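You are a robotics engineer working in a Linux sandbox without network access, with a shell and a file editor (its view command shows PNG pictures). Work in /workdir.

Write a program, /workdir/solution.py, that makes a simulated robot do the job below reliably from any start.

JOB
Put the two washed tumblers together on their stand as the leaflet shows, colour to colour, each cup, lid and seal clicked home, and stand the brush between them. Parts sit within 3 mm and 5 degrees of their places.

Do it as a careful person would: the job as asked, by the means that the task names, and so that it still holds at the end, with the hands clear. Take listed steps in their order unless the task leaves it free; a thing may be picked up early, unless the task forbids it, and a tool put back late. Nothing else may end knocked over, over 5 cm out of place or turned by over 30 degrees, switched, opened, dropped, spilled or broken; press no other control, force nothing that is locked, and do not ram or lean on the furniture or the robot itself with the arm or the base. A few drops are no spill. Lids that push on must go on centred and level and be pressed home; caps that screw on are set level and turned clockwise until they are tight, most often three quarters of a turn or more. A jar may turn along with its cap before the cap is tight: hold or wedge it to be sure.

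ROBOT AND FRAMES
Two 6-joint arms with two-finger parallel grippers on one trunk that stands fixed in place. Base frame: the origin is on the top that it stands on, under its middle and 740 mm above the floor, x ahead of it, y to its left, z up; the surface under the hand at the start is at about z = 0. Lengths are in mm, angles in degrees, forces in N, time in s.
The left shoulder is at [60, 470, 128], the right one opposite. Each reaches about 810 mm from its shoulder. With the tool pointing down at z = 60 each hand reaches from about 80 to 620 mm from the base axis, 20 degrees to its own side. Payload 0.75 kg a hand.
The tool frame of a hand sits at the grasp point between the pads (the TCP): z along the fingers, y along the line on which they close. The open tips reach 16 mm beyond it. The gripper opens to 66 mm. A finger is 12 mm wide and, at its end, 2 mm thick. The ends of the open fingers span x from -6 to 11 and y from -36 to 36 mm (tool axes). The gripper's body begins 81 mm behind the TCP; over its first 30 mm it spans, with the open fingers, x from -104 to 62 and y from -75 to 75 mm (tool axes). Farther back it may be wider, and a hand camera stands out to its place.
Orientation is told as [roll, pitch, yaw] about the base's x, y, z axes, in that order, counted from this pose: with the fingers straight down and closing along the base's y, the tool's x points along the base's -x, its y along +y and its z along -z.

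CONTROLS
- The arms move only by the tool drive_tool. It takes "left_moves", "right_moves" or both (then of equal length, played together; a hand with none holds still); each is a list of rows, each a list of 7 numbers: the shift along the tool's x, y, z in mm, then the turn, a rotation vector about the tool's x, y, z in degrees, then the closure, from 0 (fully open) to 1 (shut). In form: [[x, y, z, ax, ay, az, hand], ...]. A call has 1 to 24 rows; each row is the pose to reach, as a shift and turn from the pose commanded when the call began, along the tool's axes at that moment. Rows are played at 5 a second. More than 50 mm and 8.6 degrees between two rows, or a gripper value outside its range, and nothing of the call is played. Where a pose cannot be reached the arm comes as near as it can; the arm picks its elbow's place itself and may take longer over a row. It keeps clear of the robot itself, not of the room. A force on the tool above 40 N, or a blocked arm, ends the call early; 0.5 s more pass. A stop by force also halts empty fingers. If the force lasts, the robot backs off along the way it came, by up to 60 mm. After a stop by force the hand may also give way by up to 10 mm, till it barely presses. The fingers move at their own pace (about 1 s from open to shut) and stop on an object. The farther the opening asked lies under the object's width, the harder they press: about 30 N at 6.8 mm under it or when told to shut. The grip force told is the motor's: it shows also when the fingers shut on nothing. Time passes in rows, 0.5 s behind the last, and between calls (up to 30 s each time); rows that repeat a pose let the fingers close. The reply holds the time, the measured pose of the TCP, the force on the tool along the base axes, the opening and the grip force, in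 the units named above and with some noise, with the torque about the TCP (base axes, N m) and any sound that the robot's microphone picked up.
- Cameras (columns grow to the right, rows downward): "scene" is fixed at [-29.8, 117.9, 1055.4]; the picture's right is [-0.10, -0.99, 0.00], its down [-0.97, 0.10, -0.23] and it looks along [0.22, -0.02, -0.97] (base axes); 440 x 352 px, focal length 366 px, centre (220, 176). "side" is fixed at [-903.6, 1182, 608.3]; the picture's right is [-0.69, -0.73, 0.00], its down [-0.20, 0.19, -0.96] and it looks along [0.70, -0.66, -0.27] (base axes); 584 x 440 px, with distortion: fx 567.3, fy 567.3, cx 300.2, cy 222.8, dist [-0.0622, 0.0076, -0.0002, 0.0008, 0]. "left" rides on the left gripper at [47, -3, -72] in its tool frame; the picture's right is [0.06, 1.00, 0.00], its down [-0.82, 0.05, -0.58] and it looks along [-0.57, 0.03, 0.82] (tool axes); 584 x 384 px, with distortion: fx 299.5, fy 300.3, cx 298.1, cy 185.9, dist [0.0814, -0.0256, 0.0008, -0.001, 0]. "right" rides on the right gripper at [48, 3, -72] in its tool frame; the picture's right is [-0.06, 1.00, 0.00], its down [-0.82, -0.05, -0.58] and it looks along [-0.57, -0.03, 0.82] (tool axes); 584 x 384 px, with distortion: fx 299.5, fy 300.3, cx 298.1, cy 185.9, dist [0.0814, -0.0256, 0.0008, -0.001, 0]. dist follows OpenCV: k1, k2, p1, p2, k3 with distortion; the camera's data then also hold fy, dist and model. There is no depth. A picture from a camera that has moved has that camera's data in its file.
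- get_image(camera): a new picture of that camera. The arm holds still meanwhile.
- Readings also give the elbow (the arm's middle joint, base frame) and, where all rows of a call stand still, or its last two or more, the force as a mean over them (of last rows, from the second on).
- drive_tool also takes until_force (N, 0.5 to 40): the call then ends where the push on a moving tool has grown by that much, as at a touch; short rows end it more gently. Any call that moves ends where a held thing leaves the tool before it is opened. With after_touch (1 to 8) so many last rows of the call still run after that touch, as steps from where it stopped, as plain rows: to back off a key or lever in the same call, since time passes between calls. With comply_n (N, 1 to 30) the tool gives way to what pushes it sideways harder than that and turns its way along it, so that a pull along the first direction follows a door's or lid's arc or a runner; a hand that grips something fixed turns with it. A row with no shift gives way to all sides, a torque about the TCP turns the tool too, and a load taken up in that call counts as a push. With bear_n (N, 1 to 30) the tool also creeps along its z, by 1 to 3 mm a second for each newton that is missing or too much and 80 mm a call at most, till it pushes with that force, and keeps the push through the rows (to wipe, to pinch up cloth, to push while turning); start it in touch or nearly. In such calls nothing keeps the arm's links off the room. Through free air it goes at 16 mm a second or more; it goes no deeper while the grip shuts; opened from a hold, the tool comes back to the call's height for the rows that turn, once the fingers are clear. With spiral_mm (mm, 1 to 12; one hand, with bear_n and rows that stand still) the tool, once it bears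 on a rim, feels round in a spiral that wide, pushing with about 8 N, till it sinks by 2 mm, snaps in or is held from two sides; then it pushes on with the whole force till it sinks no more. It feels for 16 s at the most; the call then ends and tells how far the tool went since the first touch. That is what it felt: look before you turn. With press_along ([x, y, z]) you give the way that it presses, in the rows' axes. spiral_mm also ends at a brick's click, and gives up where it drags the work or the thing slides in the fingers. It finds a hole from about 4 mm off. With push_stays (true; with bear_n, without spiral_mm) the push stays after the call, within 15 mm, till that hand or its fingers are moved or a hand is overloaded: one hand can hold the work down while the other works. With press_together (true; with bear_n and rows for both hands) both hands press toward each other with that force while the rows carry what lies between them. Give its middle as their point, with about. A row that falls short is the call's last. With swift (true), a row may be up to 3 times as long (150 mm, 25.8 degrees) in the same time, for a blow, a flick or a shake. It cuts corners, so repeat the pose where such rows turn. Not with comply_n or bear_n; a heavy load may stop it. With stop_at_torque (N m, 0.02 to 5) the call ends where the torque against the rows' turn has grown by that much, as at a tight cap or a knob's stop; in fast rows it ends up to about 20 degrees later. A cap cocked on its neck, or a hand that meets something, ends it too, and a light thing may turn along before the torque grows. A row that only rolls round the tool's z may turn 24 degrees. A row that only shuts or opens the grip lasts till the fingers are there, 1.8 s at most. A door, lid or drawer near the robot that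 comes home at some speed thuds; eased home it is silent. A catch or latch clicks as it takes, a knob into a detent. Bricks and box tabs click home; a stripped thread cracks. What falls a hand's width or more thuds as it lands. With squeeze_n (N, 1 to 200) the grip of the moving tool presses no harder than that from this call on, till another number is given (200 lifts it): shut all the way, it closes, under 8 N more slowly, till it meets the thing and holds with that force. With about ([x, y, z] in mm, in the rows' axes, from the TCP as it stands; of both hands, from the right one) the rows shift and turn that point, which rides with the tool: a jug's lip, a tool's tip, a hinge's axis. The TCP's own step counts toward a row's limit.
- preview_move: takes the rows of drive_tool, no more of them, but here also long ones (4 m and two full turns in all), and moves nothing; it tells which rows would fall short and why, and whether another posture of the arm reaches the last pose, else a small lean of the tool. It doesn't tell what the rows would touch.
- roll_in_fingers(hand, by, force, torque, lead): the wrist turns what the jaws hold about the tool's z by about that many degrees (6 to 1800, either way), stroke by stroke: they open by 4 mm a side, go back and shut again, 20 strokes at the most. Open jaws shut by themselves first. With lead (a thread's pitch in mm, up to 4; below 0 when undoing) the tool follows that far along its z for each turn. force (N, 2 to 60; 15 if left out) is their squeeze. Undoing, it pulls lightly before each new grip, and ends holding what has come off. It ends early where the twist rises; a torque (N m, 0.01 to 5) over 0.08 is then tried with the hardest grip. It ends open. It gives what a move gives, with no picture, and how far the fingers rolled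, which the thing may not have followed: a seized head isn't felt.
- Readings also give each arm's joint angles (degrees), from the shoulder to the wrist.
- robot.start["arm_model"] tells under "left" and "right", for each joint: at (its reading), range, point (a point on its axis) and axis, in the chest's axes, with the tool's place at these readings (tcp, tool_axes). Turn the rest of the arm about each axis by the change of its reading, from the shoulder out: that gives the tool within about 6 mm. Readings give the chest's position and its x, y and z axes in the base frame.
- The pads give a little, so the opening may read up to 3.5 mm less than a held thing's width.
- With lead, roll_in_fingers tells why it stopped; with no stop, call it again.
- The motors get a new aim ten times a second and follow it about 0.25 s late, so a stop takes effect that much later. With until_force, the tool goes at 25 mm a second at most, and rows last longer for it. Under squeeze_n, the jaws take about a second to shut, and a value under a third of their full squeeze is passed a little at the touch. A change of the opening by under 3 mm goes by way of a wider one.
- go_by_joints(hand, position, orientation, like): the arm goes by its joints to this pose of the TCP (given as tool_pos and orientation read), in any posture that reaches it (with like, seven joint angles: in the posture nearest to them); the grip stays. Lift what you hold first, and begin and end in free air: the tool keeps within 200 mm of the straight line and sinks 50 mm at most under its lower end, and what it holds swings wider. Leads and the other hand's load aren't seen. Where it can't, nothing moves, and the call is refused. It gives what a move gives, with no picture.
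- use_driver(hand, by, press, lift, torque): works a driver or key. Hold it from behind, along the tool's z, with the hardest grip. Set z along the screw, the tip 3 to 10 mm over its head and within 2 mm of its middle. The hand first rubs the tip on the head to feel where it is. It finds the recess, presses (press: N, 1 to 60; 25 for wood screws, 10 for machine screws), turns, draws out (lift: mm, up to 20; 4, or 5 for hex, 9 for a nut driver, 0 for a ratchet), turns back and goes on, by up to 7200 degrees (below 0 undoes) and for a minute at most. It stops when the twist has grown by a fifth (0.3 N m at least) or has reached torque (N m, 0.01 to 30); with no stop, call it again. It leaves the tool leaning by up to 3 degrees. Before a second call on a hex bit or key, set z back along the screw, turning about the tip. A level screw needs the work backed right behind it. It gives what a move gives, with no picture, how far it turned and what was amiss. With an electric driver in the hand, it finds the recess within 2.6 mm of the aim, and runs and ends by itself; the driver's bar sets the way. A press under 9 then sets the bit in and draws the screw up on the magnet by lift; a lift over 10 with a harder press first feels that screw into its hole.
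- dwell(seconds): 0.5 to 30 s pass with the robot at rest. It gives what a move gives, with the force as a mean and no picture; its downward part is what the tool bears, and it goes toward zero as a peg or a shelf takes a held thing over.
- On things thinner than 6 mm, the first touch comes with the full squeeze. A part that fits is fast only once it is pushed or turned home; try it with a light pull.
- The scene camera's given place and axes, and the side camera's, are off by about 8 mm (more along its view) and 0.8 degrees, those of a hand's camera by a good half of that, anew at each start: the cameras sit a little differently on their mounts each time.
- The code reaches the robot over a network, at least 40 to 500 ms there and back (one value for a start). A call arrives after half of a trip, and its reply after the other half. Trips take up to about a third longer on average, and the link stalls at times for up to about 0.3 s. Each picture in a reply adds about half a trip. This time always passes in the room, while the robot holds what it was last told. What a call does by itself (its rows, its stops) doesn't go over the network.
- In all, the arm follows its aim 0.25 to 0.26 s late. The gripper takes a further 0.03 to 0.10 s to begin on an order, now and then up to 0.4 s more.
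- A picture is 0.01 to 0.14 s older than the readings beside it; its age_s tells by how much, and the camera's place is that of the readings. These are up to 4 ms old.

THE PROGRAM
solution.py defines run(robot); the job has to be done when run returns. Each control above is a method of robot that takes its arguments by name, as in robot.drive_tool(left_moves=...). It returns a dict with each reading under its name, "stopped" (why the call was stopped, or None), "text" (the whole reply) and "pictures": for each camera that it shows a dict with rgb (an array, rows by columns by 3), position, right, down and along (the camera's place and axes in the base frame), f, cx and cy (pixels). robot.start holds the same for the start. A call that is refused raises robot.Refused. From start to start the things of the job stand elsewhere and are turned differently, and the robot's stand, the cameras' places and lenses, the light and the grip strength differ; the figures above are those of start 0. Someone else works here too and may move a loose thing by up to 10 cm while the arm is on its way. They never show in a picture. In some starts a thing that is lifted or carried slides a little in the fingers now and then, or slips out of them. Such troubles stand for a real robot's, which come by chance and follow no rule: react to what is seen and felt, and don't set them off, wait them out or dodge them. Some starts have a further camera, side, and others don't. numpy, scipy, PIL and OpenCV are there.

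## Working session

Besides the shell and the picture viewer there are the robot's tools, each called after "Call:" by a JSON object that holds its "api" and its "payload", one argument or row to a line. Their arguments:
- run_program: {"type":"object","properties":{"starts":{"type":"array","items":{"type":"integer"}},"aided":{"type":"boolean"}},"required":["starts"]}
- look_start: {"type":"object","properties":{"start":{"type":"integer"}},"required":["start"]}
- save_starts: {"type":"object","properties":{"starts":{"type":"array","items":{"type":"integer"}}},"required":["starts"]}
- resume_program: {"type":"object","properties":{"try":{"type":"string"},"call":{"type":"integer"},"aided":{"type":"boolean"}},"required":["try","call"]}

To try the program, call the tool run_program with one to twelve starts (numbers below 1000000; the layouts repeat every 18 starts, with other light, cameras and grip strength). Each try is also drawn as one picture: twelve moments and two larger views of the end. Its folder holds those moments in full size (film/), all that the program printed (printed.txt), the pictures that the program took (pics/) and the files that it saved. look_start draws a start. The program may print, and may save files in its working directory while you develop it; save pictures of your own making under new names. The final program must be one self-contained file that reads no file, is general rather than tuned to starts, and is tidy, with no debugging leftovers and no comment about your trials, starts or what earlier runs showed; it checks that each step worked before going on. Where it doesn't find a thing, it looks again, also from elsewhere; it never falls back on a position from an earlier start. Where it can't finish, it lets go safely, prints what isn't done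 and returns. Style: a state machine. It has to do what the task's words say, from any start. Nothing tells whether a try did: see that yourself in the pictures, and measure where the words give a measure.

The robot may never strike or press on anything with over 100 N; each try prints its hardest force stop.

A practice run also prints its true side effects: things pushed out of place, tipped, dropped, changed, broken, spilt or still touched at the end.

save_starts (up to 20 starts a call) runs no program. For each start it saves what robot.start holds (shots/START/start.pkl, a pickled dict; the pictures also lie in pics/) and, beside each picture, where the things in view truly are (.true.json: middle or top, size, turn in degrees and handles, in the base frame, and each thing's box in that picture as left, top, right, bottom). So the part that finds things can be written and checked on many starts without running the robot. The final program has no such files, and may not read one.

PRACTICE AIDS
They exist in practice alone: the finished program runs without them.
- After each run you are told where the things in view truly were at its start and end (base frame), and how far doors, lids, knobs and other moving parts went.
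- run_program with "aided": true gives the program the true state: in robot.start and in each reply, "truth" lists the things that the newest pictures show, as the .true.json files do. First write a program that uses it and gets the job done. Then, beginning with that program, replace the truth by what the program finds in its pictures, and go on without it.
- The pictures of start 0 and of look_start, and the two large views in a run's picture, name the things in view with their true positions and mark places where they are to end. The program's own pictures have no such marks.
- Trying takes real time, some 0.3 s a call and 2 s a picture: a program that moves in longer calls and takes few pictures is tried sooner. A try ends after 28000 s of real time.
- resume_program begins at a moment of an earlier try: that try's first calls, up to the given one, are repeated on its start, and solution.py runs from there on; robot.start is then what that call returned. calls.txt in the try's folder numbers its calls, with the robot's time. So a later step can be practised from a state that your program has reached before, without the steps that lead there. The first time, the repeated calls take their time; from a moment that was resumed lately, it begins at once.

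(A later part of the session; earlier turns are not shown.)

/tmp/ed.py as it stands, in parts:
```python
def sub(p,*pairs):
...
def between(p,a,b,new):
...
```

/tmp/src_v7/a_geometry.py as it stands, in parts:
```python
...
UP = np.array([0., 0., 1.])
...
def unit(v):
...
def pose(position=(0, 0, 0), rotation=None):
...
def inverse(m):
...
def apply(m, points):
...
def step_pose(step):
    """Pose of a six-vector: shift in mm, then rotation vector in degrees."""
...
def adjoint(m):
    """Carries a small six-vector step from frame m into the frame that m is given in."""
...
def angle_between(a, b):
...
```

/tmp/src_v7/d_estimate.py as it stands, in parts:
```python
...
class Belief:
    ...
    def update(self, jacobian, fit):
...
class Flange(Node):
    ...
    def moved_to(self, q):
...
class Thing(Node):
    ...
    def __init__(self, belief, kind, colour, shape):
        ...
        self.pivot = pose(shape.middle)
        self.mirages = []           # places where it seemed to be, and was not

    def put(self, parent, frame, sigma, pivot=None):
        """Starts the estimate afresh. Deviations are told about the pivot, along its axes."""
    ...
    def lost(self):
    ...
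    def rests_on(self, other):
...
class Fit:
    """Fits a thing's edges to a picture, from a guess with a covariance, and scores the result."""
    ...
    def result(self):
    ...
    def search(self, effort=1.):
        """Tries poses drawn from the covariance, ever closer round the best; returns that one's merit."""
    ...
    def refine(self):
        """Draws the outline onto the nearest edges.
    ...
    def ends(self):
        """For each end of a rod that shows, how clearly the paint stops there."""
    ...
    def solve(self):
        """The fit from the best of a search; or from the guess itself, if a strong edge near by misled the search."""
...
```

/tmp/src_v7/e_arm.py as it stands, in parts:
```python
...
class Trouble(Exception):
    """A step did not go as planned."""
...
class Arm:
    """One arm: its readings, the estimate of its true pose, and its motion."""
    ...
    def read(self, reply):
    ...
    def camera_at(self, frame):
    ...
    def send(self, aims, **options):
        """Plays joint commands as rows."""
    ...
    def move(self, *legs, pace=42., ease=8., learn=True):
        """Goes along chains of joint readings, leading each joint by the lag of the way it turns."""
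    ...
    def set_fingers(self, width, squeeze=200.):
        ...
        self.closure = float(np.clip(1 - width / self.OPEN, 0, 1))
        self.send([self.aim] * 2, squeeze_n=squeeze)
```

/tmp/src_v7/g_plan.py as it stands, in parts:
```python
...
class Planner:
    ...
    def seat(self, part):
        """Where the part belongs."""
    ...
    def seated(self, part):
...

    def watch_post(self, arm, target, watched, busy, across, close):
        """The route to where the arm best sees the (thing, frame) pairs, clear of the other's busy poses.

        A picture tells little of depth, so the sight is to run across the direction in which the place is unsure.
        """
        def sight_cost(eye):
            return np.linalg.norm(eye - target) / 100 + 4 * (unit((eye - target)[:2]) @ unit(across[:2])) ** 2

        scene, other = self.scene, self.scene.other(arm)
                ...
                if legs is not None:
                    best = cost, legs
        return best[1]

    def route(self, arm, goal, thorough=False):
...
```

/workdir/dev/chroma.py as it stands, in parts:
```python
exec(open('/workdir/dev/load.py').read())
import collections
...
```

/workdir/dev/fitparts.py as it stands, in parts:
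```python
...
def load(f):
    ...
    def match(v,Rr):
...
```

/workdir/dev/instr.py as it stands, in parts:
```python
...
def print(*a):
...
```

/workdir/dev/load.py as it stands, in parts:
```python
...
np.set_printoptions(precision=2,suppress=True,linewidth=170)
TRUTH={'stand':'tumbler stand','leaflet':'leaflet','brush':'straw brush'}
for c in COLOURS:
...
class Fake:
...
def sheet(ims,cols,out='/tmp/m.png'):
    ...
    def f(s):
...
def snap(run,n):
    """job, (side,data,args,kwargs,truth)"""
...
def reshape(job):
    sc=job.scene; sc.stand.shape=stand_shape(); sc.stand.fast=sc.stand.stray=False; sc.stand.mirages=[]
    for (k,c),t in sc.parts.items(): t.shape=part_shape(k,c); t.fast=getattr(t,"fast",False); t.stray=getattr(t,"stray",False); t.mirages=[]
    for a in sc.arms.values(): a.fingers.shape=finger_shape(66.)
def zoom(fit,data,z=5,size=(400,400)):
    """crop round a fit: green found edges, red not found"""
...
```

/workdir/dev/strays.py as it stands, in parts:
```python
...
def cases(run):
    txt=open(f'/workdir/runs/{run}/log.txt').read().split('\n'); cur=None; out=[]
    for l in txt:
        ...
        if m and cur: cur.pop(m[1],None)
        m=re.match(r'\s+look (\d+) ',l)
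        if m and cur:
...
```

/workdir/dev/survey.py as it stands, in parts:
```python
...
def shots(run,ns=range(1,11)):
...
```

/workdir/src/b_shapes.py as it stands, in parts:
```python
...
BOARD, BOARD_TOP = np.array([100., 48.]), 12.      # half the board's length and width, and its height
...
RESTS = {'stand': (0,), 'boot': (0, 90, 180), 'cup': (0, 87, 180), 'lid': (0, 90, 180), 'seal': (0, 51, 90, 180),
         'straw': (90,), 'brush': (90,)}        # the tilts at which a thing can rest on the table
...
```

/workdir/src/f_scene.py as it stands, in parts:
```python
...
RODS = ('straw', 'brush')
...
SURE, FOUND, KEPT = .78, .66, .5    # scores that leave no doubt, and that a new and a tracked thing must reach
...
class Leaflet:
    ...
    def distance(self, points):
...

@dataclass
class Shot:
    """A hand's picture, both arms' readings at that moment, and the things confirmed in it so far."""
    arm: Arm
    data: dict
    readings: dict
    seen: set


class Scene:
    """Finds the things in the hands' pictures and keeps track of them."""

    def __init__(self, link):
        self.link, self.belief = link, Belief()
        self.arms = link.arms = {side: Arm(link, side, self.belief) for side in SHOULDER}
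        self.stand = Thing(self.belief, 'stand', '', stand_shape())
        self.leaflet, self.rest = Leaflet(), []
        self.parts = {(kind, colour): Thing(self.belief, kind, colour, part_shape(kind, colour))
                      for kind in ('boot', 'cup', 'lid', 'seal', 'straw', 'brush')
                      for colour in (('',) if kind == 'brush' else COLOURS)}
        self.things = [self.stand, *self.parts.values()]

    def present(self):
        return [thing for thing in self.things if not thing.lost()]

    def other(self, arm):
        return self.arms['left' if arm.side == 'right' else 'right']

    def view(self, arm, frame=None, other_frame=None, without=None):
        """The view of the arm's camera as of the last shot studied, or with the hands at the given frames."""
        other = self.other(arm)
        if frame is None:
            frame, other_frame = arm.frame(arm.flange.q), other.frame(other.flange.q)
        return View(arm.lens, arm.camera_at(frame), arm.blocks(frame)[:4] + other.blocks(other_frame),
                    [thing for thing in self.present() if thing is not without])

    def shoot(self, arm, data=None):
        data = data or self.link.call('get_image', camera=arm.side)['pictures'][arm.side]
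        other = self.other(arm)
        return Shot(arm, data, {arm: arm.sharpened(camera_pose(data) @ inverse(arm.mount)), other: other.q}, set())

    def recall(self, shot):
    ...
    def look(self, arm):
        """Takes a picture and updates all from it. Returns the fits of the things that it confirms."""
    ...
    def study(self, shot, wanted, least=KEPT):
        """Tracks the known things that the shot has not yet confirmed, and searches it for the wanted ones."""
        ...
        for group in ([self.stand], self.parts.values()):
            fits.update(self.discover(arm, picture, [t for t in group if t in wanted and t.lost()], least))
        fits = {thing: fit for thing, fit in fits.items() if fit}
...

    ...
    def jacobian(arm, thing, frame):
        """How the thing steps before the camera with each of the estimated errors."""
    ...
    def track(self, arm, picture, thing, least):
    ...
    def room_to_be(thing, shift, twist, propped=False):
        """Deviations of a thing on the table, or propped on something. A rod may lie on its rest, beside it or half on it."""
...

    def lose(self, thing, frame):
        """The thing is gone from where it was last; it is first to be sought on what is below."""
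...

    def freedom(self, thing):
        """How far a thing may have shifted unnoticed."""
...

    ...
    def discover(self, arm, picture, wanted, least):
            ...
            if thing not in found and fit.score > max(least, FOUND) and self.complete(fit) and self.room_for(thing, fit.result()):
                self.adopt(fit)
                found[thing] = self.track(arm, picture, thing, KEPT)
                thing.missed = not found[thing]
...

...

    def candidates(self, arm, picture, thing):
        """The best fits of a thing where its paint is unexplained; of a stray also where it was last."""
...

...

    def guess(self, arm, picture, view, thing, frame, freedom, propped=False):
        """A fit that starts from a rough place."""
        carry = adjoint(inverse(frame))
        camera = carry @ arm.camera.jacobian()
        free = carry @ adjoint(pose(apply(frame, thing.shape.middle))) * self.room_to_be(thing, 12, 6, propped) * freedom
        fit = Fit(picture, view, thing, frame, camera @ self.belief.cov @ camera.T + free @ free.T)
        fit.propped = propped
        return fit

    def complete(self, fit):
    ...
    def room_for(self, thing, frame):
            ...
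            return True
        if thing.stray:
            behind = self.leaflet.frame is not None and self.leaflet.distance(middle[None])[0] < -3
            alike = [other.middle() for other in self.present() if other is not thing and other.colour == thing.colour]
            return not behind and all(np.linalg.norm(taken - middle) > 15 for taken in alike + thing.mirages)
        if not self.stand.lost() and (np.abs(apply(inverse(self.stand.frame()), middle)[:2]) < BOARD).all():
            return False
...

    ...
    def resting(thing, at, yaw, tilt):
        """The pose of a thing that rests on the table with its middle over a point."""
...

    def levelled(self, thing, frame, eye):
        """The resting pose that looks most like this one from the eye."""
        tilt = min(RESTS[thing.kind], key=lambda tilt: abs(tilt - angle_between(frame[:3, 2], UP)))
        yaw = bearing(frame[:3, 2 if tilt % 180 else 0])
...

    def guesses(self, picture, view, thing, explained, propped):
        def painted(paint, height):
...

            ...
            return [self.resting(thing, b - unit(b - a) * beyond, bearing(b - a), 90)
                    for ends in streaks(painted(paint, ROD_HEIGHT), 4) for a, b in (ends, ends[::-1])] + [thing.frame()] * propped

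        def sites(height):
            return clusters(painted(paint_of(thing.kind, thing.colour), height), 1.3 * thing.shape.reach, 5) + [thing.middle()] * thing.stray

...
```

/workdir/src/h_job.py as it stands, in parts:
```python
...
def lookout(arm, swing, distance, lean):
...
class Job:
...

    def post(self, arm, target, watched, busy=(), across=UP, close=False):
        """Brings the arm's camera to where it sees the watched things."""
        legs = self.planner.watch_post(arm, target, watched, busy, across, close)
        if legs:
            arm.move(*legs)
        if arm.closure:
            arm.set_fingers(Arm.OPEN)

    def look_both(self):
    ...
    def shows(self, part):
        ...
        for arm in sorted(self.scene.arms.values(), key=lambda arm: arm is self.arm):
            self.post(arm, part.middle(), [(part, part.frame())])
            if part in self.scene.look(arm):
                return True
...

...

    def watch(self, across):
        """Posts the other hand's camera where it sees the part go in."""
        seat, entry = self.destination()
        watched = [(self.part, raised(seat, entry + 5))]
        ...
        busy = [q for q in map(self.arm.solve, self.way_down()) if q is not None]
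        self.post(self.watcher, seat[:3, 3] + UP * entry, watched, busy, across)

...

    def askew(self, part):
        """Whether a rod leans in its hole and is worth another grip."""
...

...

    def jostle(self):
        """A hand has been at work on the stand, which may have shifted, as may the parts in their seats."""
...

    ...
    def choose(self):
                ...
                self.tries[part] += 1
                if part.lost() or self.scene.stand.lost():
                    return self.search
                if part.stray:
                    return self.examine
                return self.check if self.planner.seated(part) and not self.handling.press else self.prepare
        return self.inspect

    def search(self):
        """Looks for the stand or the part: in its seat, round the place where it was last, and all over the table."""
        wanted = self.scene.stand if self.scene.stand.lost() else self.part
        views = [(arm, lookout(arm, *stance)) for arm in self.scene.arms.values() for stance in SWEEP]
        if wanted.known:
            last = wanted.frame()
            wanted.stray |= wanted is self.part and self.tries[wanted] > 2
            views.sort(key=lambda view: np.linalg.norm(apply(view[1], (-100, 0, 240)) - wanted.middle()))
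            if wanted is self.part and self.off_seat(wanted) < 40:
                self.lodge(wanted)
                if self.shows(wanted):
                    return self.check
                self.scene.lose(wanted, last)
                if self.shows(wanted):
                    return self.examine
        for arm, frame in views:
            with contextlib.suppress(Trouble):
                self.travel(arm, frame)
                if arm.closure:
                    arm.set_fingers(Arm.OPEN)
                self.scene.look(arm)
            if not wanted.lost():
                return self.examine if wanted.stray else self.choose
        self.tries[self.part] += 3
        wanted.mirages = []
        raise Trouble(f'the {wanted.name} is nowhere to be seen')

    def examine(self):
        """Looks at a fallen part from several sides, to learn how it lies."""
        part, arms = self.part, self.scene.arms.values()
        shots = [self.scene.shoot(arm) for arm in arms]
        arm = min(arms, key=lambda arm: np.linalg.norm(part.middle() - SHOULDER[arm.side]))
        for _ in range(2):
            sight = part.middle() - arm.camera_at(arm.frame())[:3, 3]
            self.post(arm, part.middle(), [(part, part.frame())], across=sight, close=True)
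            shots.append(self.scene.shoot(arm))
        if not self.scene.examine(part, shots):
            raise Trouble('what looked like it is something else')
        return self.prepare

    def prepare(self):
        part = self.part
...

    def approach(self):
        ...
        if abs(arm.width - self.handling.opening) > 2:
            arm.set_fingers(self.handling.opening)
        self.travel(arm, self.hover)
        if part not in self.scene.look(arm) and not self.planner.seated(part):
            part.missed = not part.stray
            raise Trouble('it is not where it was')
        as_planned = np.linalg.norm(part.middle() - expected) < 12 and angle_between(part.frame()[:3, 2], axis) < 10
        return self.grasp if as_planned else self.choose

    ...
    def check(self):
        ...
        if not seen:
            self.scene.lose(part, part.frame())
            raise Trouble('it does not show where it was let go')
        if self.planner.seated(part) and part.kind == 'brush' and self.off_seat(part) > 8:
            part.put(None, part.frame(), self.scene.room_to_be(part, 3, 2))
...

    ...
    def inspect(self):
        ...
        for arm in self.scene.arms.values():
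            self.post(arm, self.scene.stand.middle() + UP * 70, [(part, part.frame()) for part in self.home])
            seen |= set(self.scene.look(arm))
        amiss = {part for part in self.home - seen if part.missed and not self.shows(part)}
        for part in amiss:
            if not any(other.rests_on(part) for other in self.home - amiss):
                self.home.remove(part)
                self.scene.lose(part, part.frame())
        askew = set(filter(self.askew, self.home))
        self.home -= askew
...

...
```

```bash
cd /workdir; cat > /tmp/e.py <<'EOF'
exec(open('dev/ed.py').read())
F='src/f_scene.py'
sub(F,
("[t for t in group if t in wanted and t.lost()], least))","[t for t in group if t in wanted and t.lost() and not t.stray], least))"))
between(F,"    def lose(self, thing, frame):","    def freedom(",'''    def lose(self, thing):
        """The thing is gone from where it was last, and may have fallen."""
        thing.put(None, self.resting(thing, thing.middle(), 0, RESTS[thing.kind][0]), self.room_to_be(thing, 10, 5))
        thing.missed = thing.stray = True

''')
between(F,"    def candidates(self","    def guess(self",'''    def candidates(self, arm, picture, thing, perches=()):
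        """The best fits of a thing where its paint is unexplained; of a stray also propped, there and on the perches."""
        view, explained, found = self.view(arm, without=thing), self.explained(arm, thing), []
        for propped in (False, True)[:1 + thing.stray]:
            fits = [self.guess(arm, picture, view, thing, frame, 1., propped)
                    for frame in self.guesses(picture, view, thing, explained, propped, list(perches) * propped)]
            fits = sorted((fit for fit in fits if fit.usable and fit.shown > .3), key=lambda fit: -fit.search(.3))
            for fit in fits[:3 + 3 * thing.stray + 4 * propped]:
                again = self.guess(arm, picture, view, thing, fit.refine().result(), .3 + .2 * propped, propped).solve()
                found.append(max(fit, again, key=lambda fit: fit.score))
        return sorted(found, key=lambda fit: -fit.score)

''')
sub(F,
("""                self.adopt(fit)
                found[thing]""","""                thing.put(None, self.levelled(fit), self.room_to_be(thing, 25, 8))
                found[thing]"""),
("""        free = carry @ adjoint(pose(apply(frame, thing.shape.middle))) * self.room_to_be(thing, 12, 6, propped) * freedom
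        fit = Fit(picture, view, thing, frame, camera @ self.belief.cov @ camera.T + free @ free.T)
        fit.propped = propped
        return fit
""","""        fit = Fit(picture, view, thing, frame, camera @ self.belief.cov @ camera.T + self.leeway(thing, frame, propped) * freedom ** 2)
        fit.propped = propped
        return fit

    def leeway(self, thing, frame, propped):
        \"\"\"The covariance of the step from a rough pose.\"\"\"
        free = adjoint(inverse(frame) @ pose(apply(frame, thing.shape.middle))) * self.room_to_be(thing, 12, 6, propped)
        return free @ free.T
"""),
("""        carry = adjoint(inverse(frame))
        camera = carry @ arm.camera.jacobian()
""","""        camera = adjoint(inverse(frame)) @ arm.camera.jacobian()
"""),
("""        if thing.stray:
            behind = self.leaflet.frame is not None and self.leaflet.distance(middle[None])[0] < -3
            alike = [other.middle() for other in self.present() if other is not thing and other.colour == thing.colour]
            return not behind and all(np.linalg.norm(taken - middle) > 15 for taken in alike + thing.mirages)
""",""),
("""    def levelled(self, thing, frame, eye):
        \"\"\"The resting pose that looks most like this one from the eye.\"\"\"
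""","""    def levelled(self, fit):
        \"\"\"The resting pose that looks most like the fit from its camera.\"\"\"
        thing, frame, eye = fit.thing, fit.result(), fit.view.camera[:3, 3]
"""),
("def guesses(self, picture, view, thing, explained, propped):","def guesses(self, picture, view, thing, explained, propped, perches):"),
(" for a, b in (ends, ends[::-1])] + [thing.frame()] * propped"," for a, b in (ends, ends[::-1])]"),
("1.3 * thing.shape.reach, 5) + [thing.middle()] * thing.stray","1.3 * thing.shape.reach, 5) + perches"),
)
open(F,'a').write('''

@dataclass
class Lead:
    """A pose that a fallen part may have, its covariance, and how well and in how many shots it is borne out."""
    frame: np.ndarray
    cov: np.ndarray
    propped: bool
    support: float = 0.
    clear: int = 0


class Hunt:
    """Weighs every pose that some shot suggests for a fallen part against all the shots."""
    VISITS = 3

    def __init__(self, scene, part, seat):
        self.scene, self.part = scene, part
        self.shots, self.visits = [], []
        self.leads = [Lead(seat, scene.leeway(part, seat, True) * .15 ** 2, False)]
        tops = [apply(thing.frame(), UP * (thing.shape.height + min(part.shape.radius, part.shape.middle[2])))
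                for thing in scene.present() if thing is not part and thing.kind not in RODS]
        near = [top for top in tops if np.linalg.norm((top - part.middle())[:2]) < 80]
        self.perches = [top for top in near if not any(0 < (other - top)[2] and np.hypot(*(other - top)[:2]) < 9 for other in near)]
        part.missed = True

    def middle(self, lead):
        return apply(lead.frame, self.part.shape.middle)

    def add(self, shot):
        if any(old.arm is shot.arm and np.allclose(old.readings[old.arm], shot.readings[old.arm], atol=2) for old in self.shots):
            return
        scene, part, fresh = self.scene, self.part, []
        scene.study(shot, ())
        self.weigh(self.leads, shot)
        self.shots.append(shot)
        for fit in scene.candidates(shot.arm, scene.recall(shot), part, self.perches):
            frame = fit.result() if fit.propped else scene.levelled(fit)
            lead = Lead(frame, scene.leeway(part, frame, fit.propped) * .5 ** 2, fit.propped)
            if fit.score > FOUND and not any(self.alike(lead, other) for other in self.leads + fresh):
                fresh.append(lead)
        for old in self.shots[::-1]:
            self.weigh(fresh, old)
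        self.leads = sorted(self.leads + fresh, key=lambda lead: -lead.support)

    def alike(self, one, other):
        return (one.propped == other.propped and np.linalg.norm(self.middle(one) - self.middle(other)) < 5
                and angle_between(one.frame[:3, 2], other.frame[:3, 2]) < 10)

    def weigh(self, leads, shot):
        """Each edge found speaks for a lead and each one missing against it. A free pose always fits a little better."""
        picture, view = self.scene.recall(shot), self.scene.view(shot.arm, without=self.part)
        for lead in (lead for lead in leads if lead.support > -60):
            camera = adjoint(inverse(lead.frame)) @ shot.arm.camera.jacobian()
            fit = Fit(picture, view, self.part, lead.frame, lead.cov + camera @ self.scene.belief.cov @ camera.T).solve()
            lead.support += len(fit.points) * fit.usable * (max(fit.score, .2) - .6 - .05 * lead.propped)
            if fit.usable and fit.score > KEPT and fit.shown > .2:
                gain = lead.cov @ np.linalg.inv(np.eye(6) + fit.information @ fit.cov)
                lead.frame = lead.frame @ step_pose(gain @ fit.evidence)
                lead.cov = lead.cov - gain @ fit.information @ lead.cov
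                lead.clear += fit.score > FOUND and fit.shown > .3

    def possible(self, lead):
        """Whether the part is neither sunk into the table, the board or the leaflet, nor one with another part."""
        scene, part, middle = self.scene, self.part, self.middle(lead)
        hull = apply(lead.frame, part.shape.hull)
        on_board = (np.abs(apply(inverse(scene.stand.frame()), hull)[:, :2]) < BOARD - 5).all(1)
        behind = scene.leaflet.frame is not None and scene.leaflet.distance(middle[None])[0] < 0
        return (hull[:, 2] > BOARD_TOP * on_board - 5).all() and not behind and all(
            np.linalg.norm(other.middle() - middle) > 12 for other in scene.present() if other.colour == part.colour)

    def sights(self, lead):
        """The directions in which the lead's place has been looked at from close by."""
        return [target - eye for target, eye in self.visits if np.linalg.norm(target - self.middle(lead)) < 40]

    def best(self):
        """The likeliest lead that is either borne out or still to be looked at."""
        return next((lead for lead in self.leads if lead.support > 0 and self.possible(lead)
                     and (lead.clear > 1 or len(self.sights(lead)) < self.VISITS)), None)

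    def adopt(self, lead):
        scene, part = self.scene, self.part
        part.put(None, lead.frame, scene.room_to_be(part, 8, 4, lead.propped))
        for shot in self.shots[-2 * self.VISITS:]:
            scene.track(shot.arm, scene.recall(shot), part, KEPT)
        part.missed = False
''')
sub('src/d_estimate.py',("        self.mirages = []           # places where it seemed to be, and was not\n",""))
EOF
python3 /tmp/e.py; sed -i 's/; sc.stand.mirages=\[\]//; s/; t.mirages=\[\]//' dev/load.py
cat > dev/hunt.py <<'EOF'
"""offline hunts: replays the looks after each drop. hunt.py RUN[:first_look].."""
exec(open('/workdir/dev/load.py').read())
import re
ims=[]
for a in sys.argv[1:]:
    run,*only=a.split(':'); lines=open(f'/workdir/runs/{run}/log.txt').read().split('\n'); events=[]
    for i,l in enumerate(lines):
        m=re.match(r'!! \w+ \((.*?)\): (dev drop|.*left the tool)',l)
        if not m: continue
        ns=[]
        for l2 in lines[i+1:]:
            if re.search(r'\] (grasp|finish)',l2) or re.search(r'\] prepare (?!%s)'%m[1],l2): break
            if k:=re.match(r'\s+look (\d+)',l2): ns.append(int(k[1]))
            if k:=re.match(r'\s+EXAMINED (\[.*?\])',l2): ns+=eval(k[1])
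        if ns and (not only or str(ns[0]) in only): events.append((m[1],sorted(set(ns))[:int(os.environ.get('N',9))]))
    for name,ns in events:
        job,(side,data,_,_,truth)=snap(run,ns[0]); reshape(job); sc=job.scene; t=[x for x in sc.things if x.name==name][0]; sc.lose(t); T={}
        t0=time.time(); h=Hunt(sc,t,job.planner.seat(t)); trail=''
        for n in ns:
            j,(side,data,_,_,truth)=snap(run,n); sh=j.scene.shoot(j.scene.arms[side],data); T.update(truth)
            for s_,a_ in sc.arms.items(): a_.width=j.scene.arms[s_].width; a_.q=j.scene.arms[s_].q
            h.add(Shot(sc.arms[side],data,{sc.arms[a.side]:q for a,q in sh.readings.items()},set()))
        tr=T[TRUTH[name]]; bias=sc.stand.middle()-T['tumbler stand']['centre']; bias[2]=0; c=np.array(tr['centre'])+bias; b=h.best()
        def d(l): return f"[{np.linalg.norm(h.middle(l)-c):.0f}mm t{angle_between(l.frame[:3,2],UP):.0f}{'p'*l.propped} s{l.support:.0f} c{l.clear}{'' if h.possible(l) else ' X'}]"
        tilt=b and angle_between(b.frame[:3,2],UP); ok=b and np.linalg.norm(h.middle(b)-c)<6 and (abs(tilt-tr['tilt'])<8 or t.kind=='straw' and abs(180-tilt-tr['tilt'])<8)
        print('ok ' if ok else 'BAD',run,ns[0],len(ns),name,f'{time.time()-t0:.0f}s n{len(h.leads)} true {np.round(c)} t{tr["tilt"]}',' '.join(map(d,h.leads[:4])),flush=True)
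        if only and b:
            t.put(None,b.frame,[.3]*6)
            for sh in h.shots:
                pic=sc.recall(sh); f=sc.fit(sh.arm,pic,sc.view(sh.arm),t,t.frame())
                if f.usable: ims.append(zoom(f.refine(),sh.data,6,(300,300)))
if ims: sheet(ims[:24],6)
EOF
export OMP_NUM_THREADS=1; (python3 dev/hunt.py 026_start48 026_start50 026_start61 026_start62 026_start64 026_start56 > /tmp/h1.txt 2>&1 &  python3 dev/hunt.py 026_start49 026_start51 026_start58 026_start59 026_start60 026_start63 > /tmp/h2.txt 2>&1 & sleep 560; cat /tmp/h1.txt /tmp/h2.txt)
```

```text
ok  026_start48 50 9 orange lid 12s n10 true [ 441. -128.   11.] t180 [1mm t180 s93 c4] [1mm t180p s78 c4] [6mm t4p s6 c3 X] [2mm t0 s3 c2]
ok  026_start48 94 7 teal straw 6s n15 true [ 386. -265.    4.] t90 [1mm t90 s198 c4] [1mm t90 s193 c4] [3mm t90 s193 c4] [1mm t90 s192 c4]
ok  026_start48 101 9 teal straw 8s n18 true [ 332. -137.    4.] t90 [1mm t90 s200 c5] [1mm t90 s195 c5] [1mm t90 s188 c5] [5mm t90 s174 c5]
ok  026_start48 152 6 orange straw 4s n11 true [ 296. -411.    4.] t90 [1mm t90 s125 c3] [1mm t90 s118 c3] [1mm t90p s110 c3] [1mm t90p s110 c3]
ok  026_start48 170 6 brush 7s n14 true [ 324. -495.   19.] t90 [1mm t90 s156 c4] [1mm t90 s154 c4] [1mm t90 s153 c4] [1mm t91 s146 c4]
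ok  026_start50 12 7 teal boot 12s n8 true [446. -72.  41.] t90 [2mm t90p s118 c4] [2mm t90p s-11 c2] [27mm t144p s-58 c1 X] [16mm t90 s-72 c2 X]
ok  026_start50 47 7 orange cup 14s n9 true [482. 130.  28.] t87 [2mm t87 s228 c5] [2mm t87p s200 c6] [2mm t87p s193 c4] [498mm t87p s-5 c0]
ok  026_start50 54 6 orange cup 12s n5 true [476. 122.  28.] t87 [2mm t87 s221 c5] [2mm t87p s193 c5] [2mm t87p s189 c5] [138mm t0 s-77 c0]
ok  026_start50 60 6 orange cup 12s n4 true [471. 122.  28.] t87 [1mm t87 s192 c5] [1mm t87p s161 c5] [134mm t0 s-63 c0] [128mm t112p s-102 c1]
ok  026_start50 80 6 teal lid 10s n5 true [362. 205.  11.] t180 [2mm t180 s151 c4] [2mm t180p s135 c4] [309mm t0 s-19 c0] [8mm t11p s-62 c1 X]
ok  026_start50 101 9 orange lid 17s n21 true [90. 34. 11.] t0 [3mm t0 s6 c1] [5mm t3p s6 c1 X] [3mm t3p s5 c1] [613mm t115p s3 c1 X]
ok  026_start61 12 6 teal boot 9s n12 true [ 242. -113.   24.] t21 [1mm t21p s208 c4] [2mm t159p s108 c4] [2mm t158p s19 c2] [1mm t110p s-39 c2 X]
ok  026_start61 25 6 orange boot 11s n12 true [351. 284.  15.] t180 [1mm t180 s137 c5] [1mm t180p s124 c5] [1mm t180p s122 c5] [461mm t2 s4 c1]
ok  026_start61 70 6 orange cup 11s n5 true [365. 214.  28.] t87 [1mm t87 s199 c5] [1mm t87p s172 c5] [398mm t0 s-12 c0] [45mm t109p s-74 c1 X]
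BAD 026_start61 375 9 teal lid 11s n2 true [293. -56. 129.] t36 [275mm t26p s-19 c1 X] [8mm t0 s-29 c0]
ok  026_start62 12 6 teal boot 10s n27 true [ 435. -141.   34.] t16 [1mm t16p s197 c5] [3mm t164p s89 c5] [2mm t165p s64 c4] [6mm t143p s-28 c2]
ok  026_start62 71 6 teal seal 10s n10 true [402. 195.  10.] t0 [2mm t0 s112 c4] [2mm t0p s97 c4] [2mm t0p s97 c4] [2mm t0p s97 c4]
ok  026_start62 92 9 orange seal 17s n21 true [ 320. -145.  144.] t0 [2mm t0 s63 c3] [133mm t61p s4 c0 X] [137mm t46p s3 c1 X] [281mm t51 s-0 c2 X]
ok  026_start62 127 8 brush 12s n34 true [ 401. -224.   12.] t85 [1mm t86 s197 c5] [2mm t86p s158 c5] [1mm t87 s79 c4] [128mm t90 s54 c6 X]
ok  026_start64 36 6 teal cup 13s n7 true [296. -10.  53.] t0 [2mm t0 s279 c5] [2mm t0p s230 c5] [142mm t0 s-34 c0] [16mm t16p s-76 c0 X]
BAD 026_start64 49 9 orange cup 17s n1 true [367. -67.  95.] t0 [28mm t2 s-53 c0]
ok  026_start64 145 6 orange straw 5s n7 true [ 360. -404.   18.] t90 [2mm t90 s213 c5] [3mm t90 s212 c5] [3mm t90p s185 c5] [2mm t90p s185 c5]
ok  026_start56 26 7 teal cup 16s n9 true [382.  -0.  40.] t104 [0mm t104p s90 c5] [0mm t104p s90 c5] [88mm t68p s-62 c0 X] [77mm t0 s-72 c0]
ok  026_start56 44 6 orange cup 11s n4 true [306.  62.  53.] t0 [0mm t0 s227 c4] [3mm t1p s33 c3] [216mm t0 s-38 c0] [27mm t33p s-83 c1]
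ok  026_start56 50 6 orange cup 12s n6 true [305.  61.  53.] t0 [1mm t0 s237 c4] [1mm t0p s156 c4] [3mm t0p s25 c2] [215mm t4 s-24 c0]
BAD 026_start56 86 9 orange seal 23s n31 true [ 336. -128.  144.] t0 [275mm t116p s16 c2 X] [278mm t66p s15 c2 X] [300mm t20p s11 c1] [313mm t153p s10 c1]
ok  026_start49 12 7 teal boot 18s n15 true [337. -54.  39.] t0 [1mm t0p s278 c5] [2mm t179p s128 c5] [8mm t114p s-42 c1 X] [1mm t135p s-45 c1]
ok  026_start49 26 8 orange boot 20s n25 true [ 304. -147.   27.] t0 [0mm t0 s230 c4] [5mm t177p s31 c3 X] [1mm t5p s18 c2] [2mm t162p s1 c2 X]
ok  026_start49 41 6 teal cup 12s n7 true [345. 104.  28.] t87 [1mm t87 s156 c5] [1mm t87p s126 c5] [258mm t116p s-72 c1 X] [259mm t119p s-78 c1 X]
ok  026_start49 54 6 teal cup 9s n4 true [438. 456.  27.] t87 [4mm t87 s135 c4] [4mm t87p s114 c4] [508mm t0 s0 c0] [27mm t91p s-110 c1 X]
ok  026_start49 67 7 orange cup 19s n7 true [393.  39.  28.] t87 [2mm t87 s222 c5] [2mm t87p s190 c5] [3mm t87p s180 c5] [210mm t0 s-60 c0]
ok  026_start49 81 6 orange cup 11s n3 true [444. 457.  27.] t87 [4mm t87 s137 c4] [4mm t86p s103 c4] [621mm t0 s0 c0]
ok  026_start49 94 6 teal lid 10s n8 true [277. 200.  11.] t180 [2mm t180 s78 c3] [2mm t180p s52 c3] [265mm t0 s-47 c0] [20mm t0p s-65 c1 X]
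ok  026_start49 137 6 teal straw 6s n17 true [ 263. -448.   18.] t81 [2mm t99p s120 c5] [2mm t81p s119 c5] [2mm t82p s116 c5] [3mm t84 s77 c4]
ok  026_start49 155 6 orange straw 6s n9 true [ 320. -186.   16.] t90 [1mm t90 s164 c5] [1mm t90 s163 c5] [1mm t90p s141 c5] [1mm t90p s140 c5]
ok  026_start51 12 6 teal boot 6s n10 true [ 193. -294.   15.] t0 [3mm t0 s201 c3] [3mm t0p s150 c3] [4mm t180p s88 c3] [3mm t180 s33 c2]
ok  026_start51 39 8 orange cup 15s n13 true [ 425. -117.   54.] t126 [1mm t126p s133 c5] [1mm t126p s133 c5] [1mm t126p s132 c5] [1mm t126p s129 c5]
ok  026_start51 61 9 teal lid 13s n16 true [134. -15.  11.] t180 [3mm t180 s108 c5] [3mm t180p s93 c5] [3mm t179p s89 c5] [3mm t180p s89 c5]
ok  026_start58 19 7 orange boot 21s n19 true [ 361. -167.   37.] t23 [1mm t22p s269 c5] [1mm t157p s97 c5] [0mm t158p s71 c5] [89mm t180 s-41 c1]
ok  026_start58 40 9 orange cup 16s n11 true [ 49. -88.  27.] t87 [3mm t87 s35 c2] [4mm t88p s30 c2] [3mm t87p s26 c2] [8mm t92p s-6 c1 X]
ok  026_start58 75 6 teal seal 11s n9 true [288. 154.  10.] t0 [3mm t0 s110 c4] [3mm t0p s97 c4] [3mm t0p s97 c4] [3mm t0p s94 c4]
ok  026_start58 90 6 orange seal 22s n15 true [ 318. -254.   10.] t180 [1mm t180 s99 c4] [1mm t180p s83 c4] [171mm t90p s8 c1] [979mm t85p s6 c1]
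ok  026_start58 103 6 orange seal 15s n9 true [ 462. -393.   12.] t53 [2mm t51 s78 c4] [2mm t52p s70 c4] [2mm t53p s67 c4] [1125mm t90 s4 c1]
ok  026_start58 116 6 teal straw 6s n25 true [ 398. -530.    9.] t93 [3mm t87 s186 c5] [3mm t93 s182 c5] [3mm t93 s177 c5] [3mm t93 s177 c5]
ok  026_start59 26 6 teal cup 12s n3 true [346.  46.  36.] t75 [2mm t75p s155 c5] [175mm t0 s-44 c0] [22mm t75p s-64 c1 X]
ok  026_start59 39 8 orange cup 16s n14 true [422.  11.  53.] t0 [2mm t0 s227 c6] [2mm t0p s198 c6] [9mm t2p s-61 c1 X] [33mm t130p s-63 c0 X]
ok  026_start59 77 6 orange seal 20s n17 true [ 284. -283.   10.] t0 [2mm t0 s99 c4] [2mm t0p s91 c4] [241mm t0 s0 c0] [89mm t90 s-4 c2]
ok  026_start59 98 9 orange straw 8s n23 true [ 474. -165.    4.] t90 [1mm t90 s148 c5] [2mm t90 s147 c6] [2mm t90 s147 c6] [2mm t90 s146 c6]
ok  026_start60 28 6 teal cup 12s n5 true [257.  95.  53.] t0 [1mm t0 s203 c5] [1mm t0p s174 c5] [1mm t0p s170 c5] [5mm t6p s-61 c1 X]
ok  026_start60 64 6 teal seal 12s n9 true [308.  72.  10.] t0 [1mm t0 s75 c4] [1mm t0p s64 c4] [222mm t2 s10 c1 X] [4mm t51 s-23 c1]
ok  026_start63 33 6 orange cup 11s n3 true [480. 235.  28.] t87 [2mm t87 s254 c5] [3mm t87p s217 c5] [391mm t0 s-35 c0]
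ok  026_start63 94 6 orange straw 6s n19 true [ 377. -274.    4.] t90 [1mm t90 s203 c5] [1mm t91 s200 c5] [1mm t90 s199 c5] [4mm t90 s186 c5]
```

```bash
cd /workdir; python3 dev/ov.py 026_start61:375 026_start61:376 026_start61:378 026_start64:49 026_start64:51 026_start64:53 026_start56:86 026_start56:87 026_start56:89; cat dev/ov.py
```

```text
import cv2,numpy as np,sys
ims=[]
for a in sys.argv[1:]:
    r,n=a.split(':'); ims.append(cv2.imread(f'/workdir/runs/{r}/ov_{int(n):03d}.jpg'))
c=3 if len(ims)>4 else 2
ims+= [ims[0]*0]*(-len(ims)%c)
cv2.imwrite('/tmp/m.png',np.vstack([np.hstack(ims[i:i+c]) for i in range(0,len(ims),c)]))
```

View /tmp/m.png

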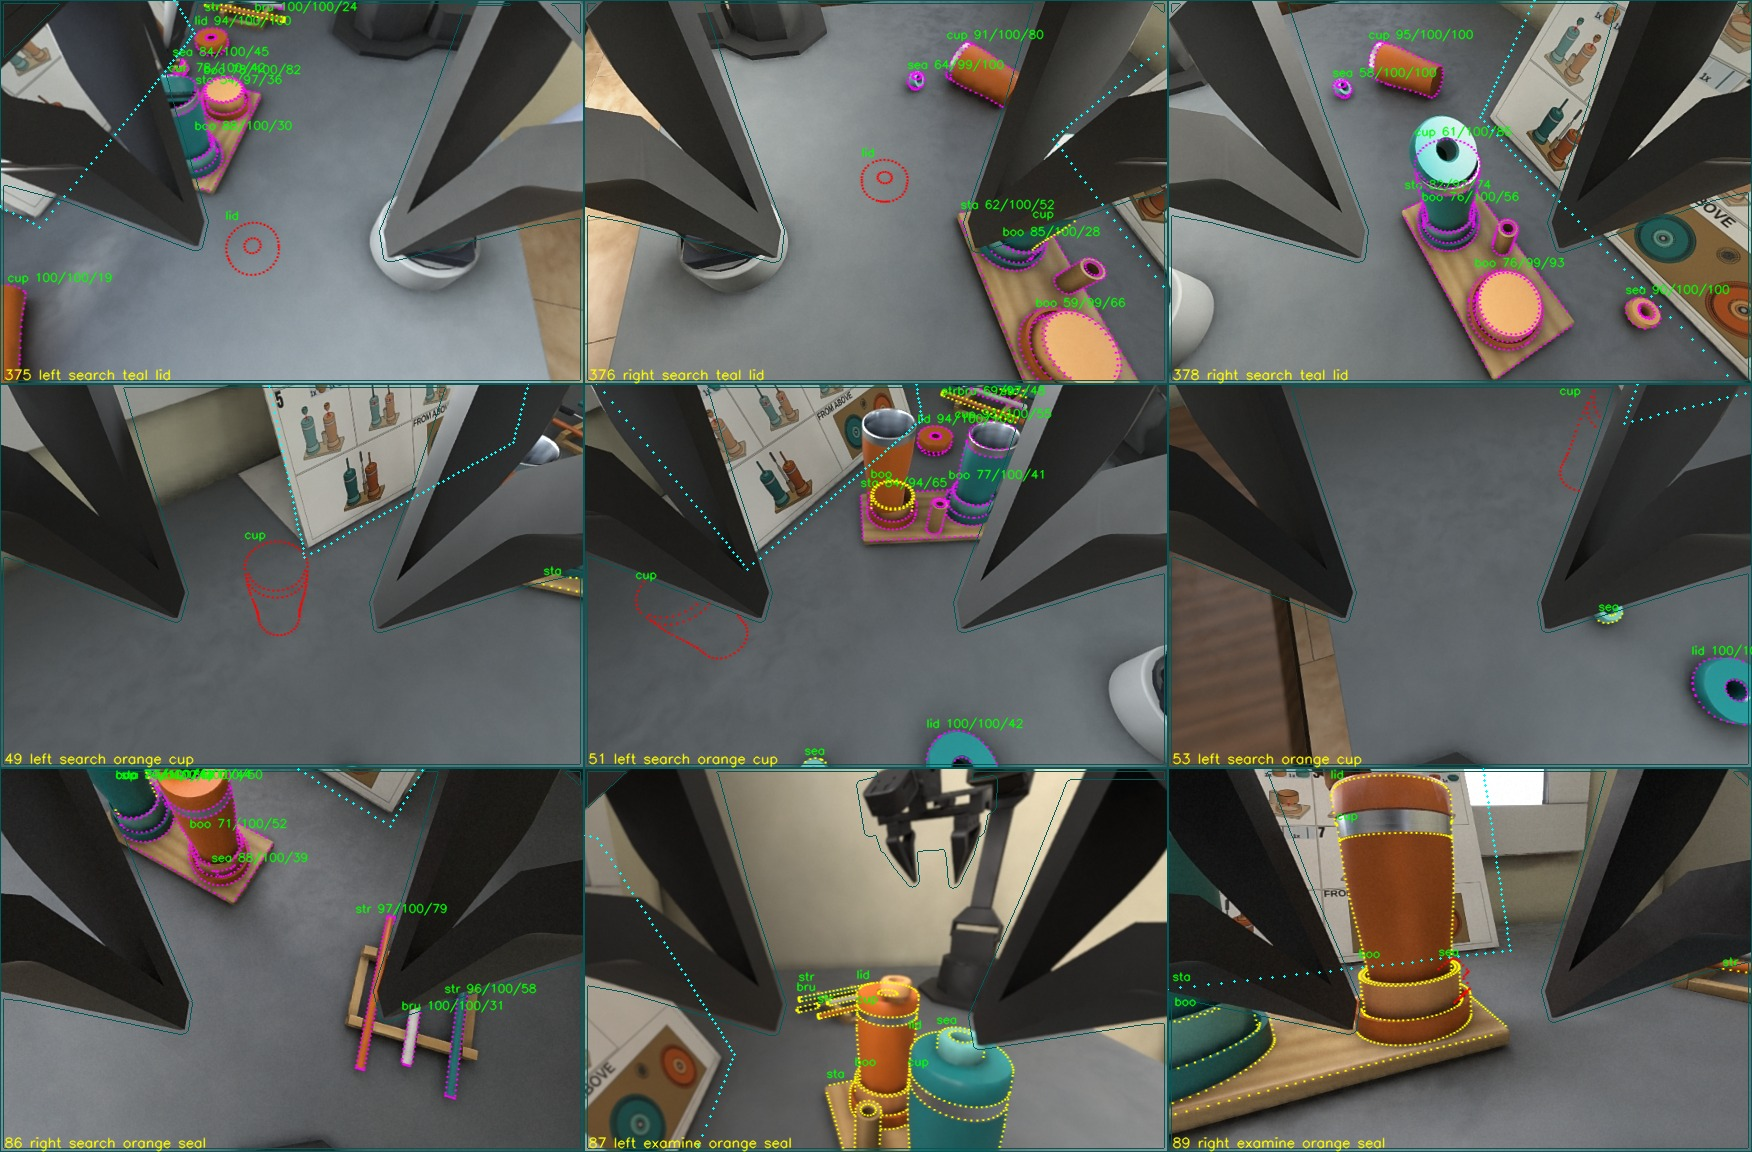

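```bash
cd /workdir; cat > /tmp/e.py <<'EOF'
exec(open('dev/ed.py').read())
J='src/h_job.py'
sub('src/f_scene.py',
('''        """The thing is gone from where it was last, and may have fallen."""
''','''        """The thing is gone from where it was last, and may have fallen."""
        for arm in self.arms.values():
            arm.flange.moved_to(arm.q)
'''),
("np.linalg.norm((top - part.middle())[:2]) < 80]","np.linalg.norm((top - part.middle())[:2]) < 120]"),
('''    def sights(self, lead):
        """The directions in which the lead's place has been looked at from close by."""
        return [target - eye for target, eye in self.visits if np.linalg.norm(target - self.middle(lead)) < 40]
''','''    def sights(self, place):
        """The directions in which a place has been looked at from close by."""
        return [target - eye for target, eye in self.visits if np.linalg.norm(target - place) < 40]

    def visited(self, lead):
        return len(self.sights(self.middle(lead))) >= self.VISITS
'''),
("""        return next((lead for lead in self.leads if lead.support > 0 and self.possible(lead)
                     and (lead.clear > 1 or len(self.sights(lead)) < self.VISITS)), None)
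""","""        return next((lead for lead in self.leads
                     if lead.support > 0 and self.possible(lead) and (lead.clear > 1 or not self.visited(lead))), None)
"""),
("""    def adopt(self, lead):
        scene, part = self.scene, self.part
        part.put(None, lead.frame, scene.room_to_be(part, 8, 4, lead.propped))
""","""    def suppose(self, lead):
        \"\"\"Takes the part to be there for the time being, so that the hands keep clear of it.\"\"\"
        self.part.put(None, lead.frame, self.scene.room_to_be(self.part, 8, 4, lead.propped))
        self.part.missed = True

    def adopt(self, lead):
        scene, part = self.scene, self.part
        self.suppose(lead)
"""))
sub('src/g_plan.py',
("""    def watch_post(self, arm, target, watched, busy, across, close):
        \"\"\"The route to where the arm best sees the (thing, frame) pairs, clear of the other's busy poses.

        A picture tells little of depth, so the sight is to run across the direction in which the place is unsure.
        \"\"\"
        def sight_cost(eye):
            return np.linalg.norm(eye - target) / 100 + 4 * (unit((eye - target)[:2]) @ unit(across[:2])) ** 2
""","""    def watch_post(self, arm, target, watched, busy=(), shunned=(), close=False):
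        \"\"\"The cost of the post where the arm best sees the (thing, frame) pairs, and the route to it.

        It is clear of the other arm's busy poses, and its sight runs in none of the shunned directions.
        \"\"\"
        def sight_cost(eye):
            likeness = max([0] + [unit((target - eye)[:2]) @ unit(direction[:2]) for direction in shunned])
            return np.linalg.norm(eye - target) / 100 + 4 * likeness ** 2
"""),
("""                    best = cost, legs
        return best[1]
""","""                    best = cost, legs
        return best
"""))
sub(J,
("""    def post(self, arm, target, watched, busy=(), across=UP, close=False):
        \"\"\"Brings the arm's camera to where it sees the watched things.\"\"\"
        legs = self.planner.watch_post(arm, target, watched, busy, across, close)
        if legs:
            arm.move(*legs)
        if arm.closure:
            arm.set_fingers(Arm.OPEN)
""","""    def post(self, arms, target, watched, **wishes):
        \"\"\"Brings the camera of one of the arms to where it sees the watched things; returns that arm.\"\"\"
        posts = {arm: self.planner.watch_post(arm, target, watched, **wishes) for arm in arms}
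        arm = min(posts, key=lambda arm: posts[arm][0])
        if posts[arm][1]:
            arm.move(*posts[arm][1])
        arm.open_wide()
        return arm

    def sweep(self, near):
        \"\"\"Takes the hands over the whole table, first to where they see a place; yields each hand that arrives.\"\"\"
        views = [(arm, lookout(arm, *stance)) for arm in self.scene.arms.values() for stance in SWEEP]
        for arm, frame in sorted(views, key=lambda view: np.linalg.norm(apply(view[1], (-100, 0, 240)) - near)):
            with contextlib.suppress(Trouble):
                self.travel(arm, frame)
                arm.open_wide()
                yield arm
"""),
("self.post(arm, part.middle(), [(part, part.frame())])\n            if part","self.post([arm], part.middle(), [(part, part.frame())])\n            if part"),
("""    def watch(self, across):
        \"\"\"Posts the other hand's camera where it sees the part go in.\"\"\"
""","""    def watch(self, unsure):
        \"\"\"Posts the other hand where it sees the part go in. A picture tells little of depth: it looks across what is unsure.\"\"\"
"""),
("self.post(self.watcher, seat[:3, 3] + UP * entry, watched, busy, across)","self.post([self.watcher], seat[:3, 3] + UP * entry, watched, busy=busy, shunned=[unsure, -unsure])"),
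("self.post(arm, self.scene.stand.middle()","self.post([arm], self.scene.stand.middle()"),
("""                if part.lost() or self.scene.stand.lost():
                    return self.search
                if part.stray:
                    return self.examine
""","""                if self.scene.stand.lost() or part.lost() and not part.stray:
                    return self.search
                if part.stray:
                    return self.hunt
"""),
("""        if part not in self.scene.look(arm) and not self.planner.seated(part):
            part.missed = not part.stray
            raise Trouble('it is not where it was')
""","""        if part not in self.scene.look(arm) and (part.missed if part.stray else not self.planner.seated(part)):
            part.missed = True
            raise Trouble('it is not where it was')
"""),
("""            arm.set_fingers(self.handling.opening)
            part.missed = True
            raise Trouble('the fingers did not close on it')
""","""            arm.set_fingers(self.handling.opening)
            self.lose(part)
            raise Trouble('the fingers did not close on it')
"""),
("""            part.missed = True
            raise Trouble('no hand can take it to its place')
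""","""            part.stray = part.parent is None
            raise Trouble('no hand can take it to its place')
"""),
("""            self.scene.lose(part, part.frame())
            raise Trouble('it does not show where it was let go')
""","""            self.lose(part)
            raise Trouble('it does not show where it was let go')
"""),
("""            self.scene.lose(part, part.frame())
            self.home.discard(part)
            arm.held""","""            self.lose(part)
            arm.held"""),
("""        self.scene.lose(part, part.frame())
        arm.set_fingers(Arm.OPEN)""","""        self.lose(part)
        arm.set_fingers(Arm.OPEN)"""),
("""        amiss = {part for part in self.home - seen if part.missed and not self.shows(part)}
        for part in amiss:
            if not any(other.rests_on(part) for other in self.home - amiss):
                self.home.remove(part)
                self.scene.lose(part, part.frame())
""","""        amiss = [part for part in self.parts[::-1] if part in self.home - seen and part.missed and not self.shows(part)]
        for part in amiss:
            self.lose(part)
"""),
("""    def jostle(self):""","""    def lose(self, part):
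        \"\"\"Takes the part to have fallen, unless it carries another.\"\"\"
        if not any(other.rests_on(part) for other in self.parts):
            self.scene.lose(part)
            self.home.discard(part)
            self.doubted.discard(part)

    def jostle(self):"""))
between(J,"    def search(self):","    def prepare(self):",'''    def search(self):
        """Looks all over the table for the stand, or for a part that stands elsewhere."""
        wanted = self.scene.stand if self.scene.stand.lost() else self.part
        for arm in self.sweep(wanted.middle()):
            self.scene.look(arm)
            if not wanted.lost():
                return self.choose
        wanted.stray = wanted is self.part
        self.tries[self.part] += 2
        raise Trouble(f'the {wanted.name} is nowhere to be seen')

    def hunt(self):
        """Looks for a fallen part till views from several sides agree on how it lies. At first a good lead ends it."""
        part, arms = self.part, self.scene.arms.values()
        hunt = Hunt(self.scene, part, self.planner.seat(part))
        sweep, places, thorough = self.sweep(part.middle()), list(hunt.perches), self.tries[part] % 4 == 0
        for arm in arms:
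            hunt.add(self.scene.shoot(arm))
        while (lead := hunt.best()) is None or not hunt.visited(lead) or thorough:
            if lead and not hunt.visited(lead) and len(hunt.visits) < 40:
                hunt.suppose(lead)
                arm = self.post(arms, part.middle(), [(part, part.frame())], shunned=hunt.sights(part.middle()), close=True)
                hunt.visits.append((part.middle(), arm.camera_at(arm.frame())[:3, 3]))
            elif places:
                place = places.pop()
                arm = self.post(arms, place, [(part, pose(place - part.shape.middle))])
            elif (arm := next(sweep, None)) is None:
                break
            hunt.add(self.scene.shoot(arm))
        if lead is None:
            self.tries[part] += 3
            raise Trouble('it is nowhere to be seen')
        hunt.adopt(lead)
        if not self.in_seat(part):
            return self.prepare
        self.lodge(part)
        return self.check

''')
sub(J,("""    def askew(self, part):""","""    def in_seat(self, part):
        off = apply(inverse(self.planner.seat(part)), part.middle()) - part.shape.middle
        tilt = angle_between(part.frame()[:3, 2], UP)
        return np.hypot(*off[:2]) < 4 + 4 * (part.kind in RODS) and abs(off[2]) < 5 and min(tilt, 180 - tilt * (part.kind == 'straw')) < 7

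    def askew(self, part):"""))
sub('src/e_arm.py',("""        self.send([self.aim] * 2, squeeze_n=squeeze)
""","""        self.send([self.aim] * 2, squeeze_n=squeeze)

    def open_wide(self):
        if self.closure:
            self.set_fingers(self.OPEN)
"""))
EOF
python3 /tmp/e.py; sed -i 's/sc.lose(t); T={}/T={}; sc.lose(t); t.put(None,sc.resting(t,lastplace(run,ns[0],name),0,RESTS[t.kind][0]),[5]*6); t.missed=True/' dev/hunt.py
python3 - <<'EOF'
s=open('/workdir/dev/hunt.py').read()
s=s.replace("ims=[]\n","""ims=[]
def lastplace(run,n,name):
    L=pickle.load(open(f'/workdir/runs/{run}/log.pkl','rb')); pics=[i for i,x in enumerate(L) if x[1]=='get_image']; i=pics[n-3]
    side=snap(run,n)[0].arm.side
    while L[i][1]=='get_image' or L[i][3][side+'_grip_width']>60 and not L[i][3]['stopped'] and L[i][2].get('squeeze_n') is None: i-=1
    return np.array(L[i][3][side+'_tool_pos'])
""",1)
open('/workdir/dev/hunt.py','w').write(s)
EOF
export OMP_NUM_THREADS=1; python3 dev/hunt.py 026_start61:375 026_start64:49 026_start56:86
```

```text
BAD 026_start61 375 9 teal lid 16s n9 true [293. -56. 129.] t36 [3mm t146p s7 c2] [3mm t33p s6 c2] [3mm t26p s-10 c1] [18mm t38p s-23 c0]
ok  026_start64 49 9 orange cup 21s n3 true [367. -67.  95.] t0 [1mm t0p s70 c2] [22mm t15p s-49 c1] [28mm t3 s-52 c0]
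ok  026_start56 86 9 orange seal 25s n27 true [ 336. -128.  144.] t0 [1mm t0p s65 c4] [265mm t111p s17 c2 X] [309mm t23p s11 c1] [312mm t156p s9 c1]
```

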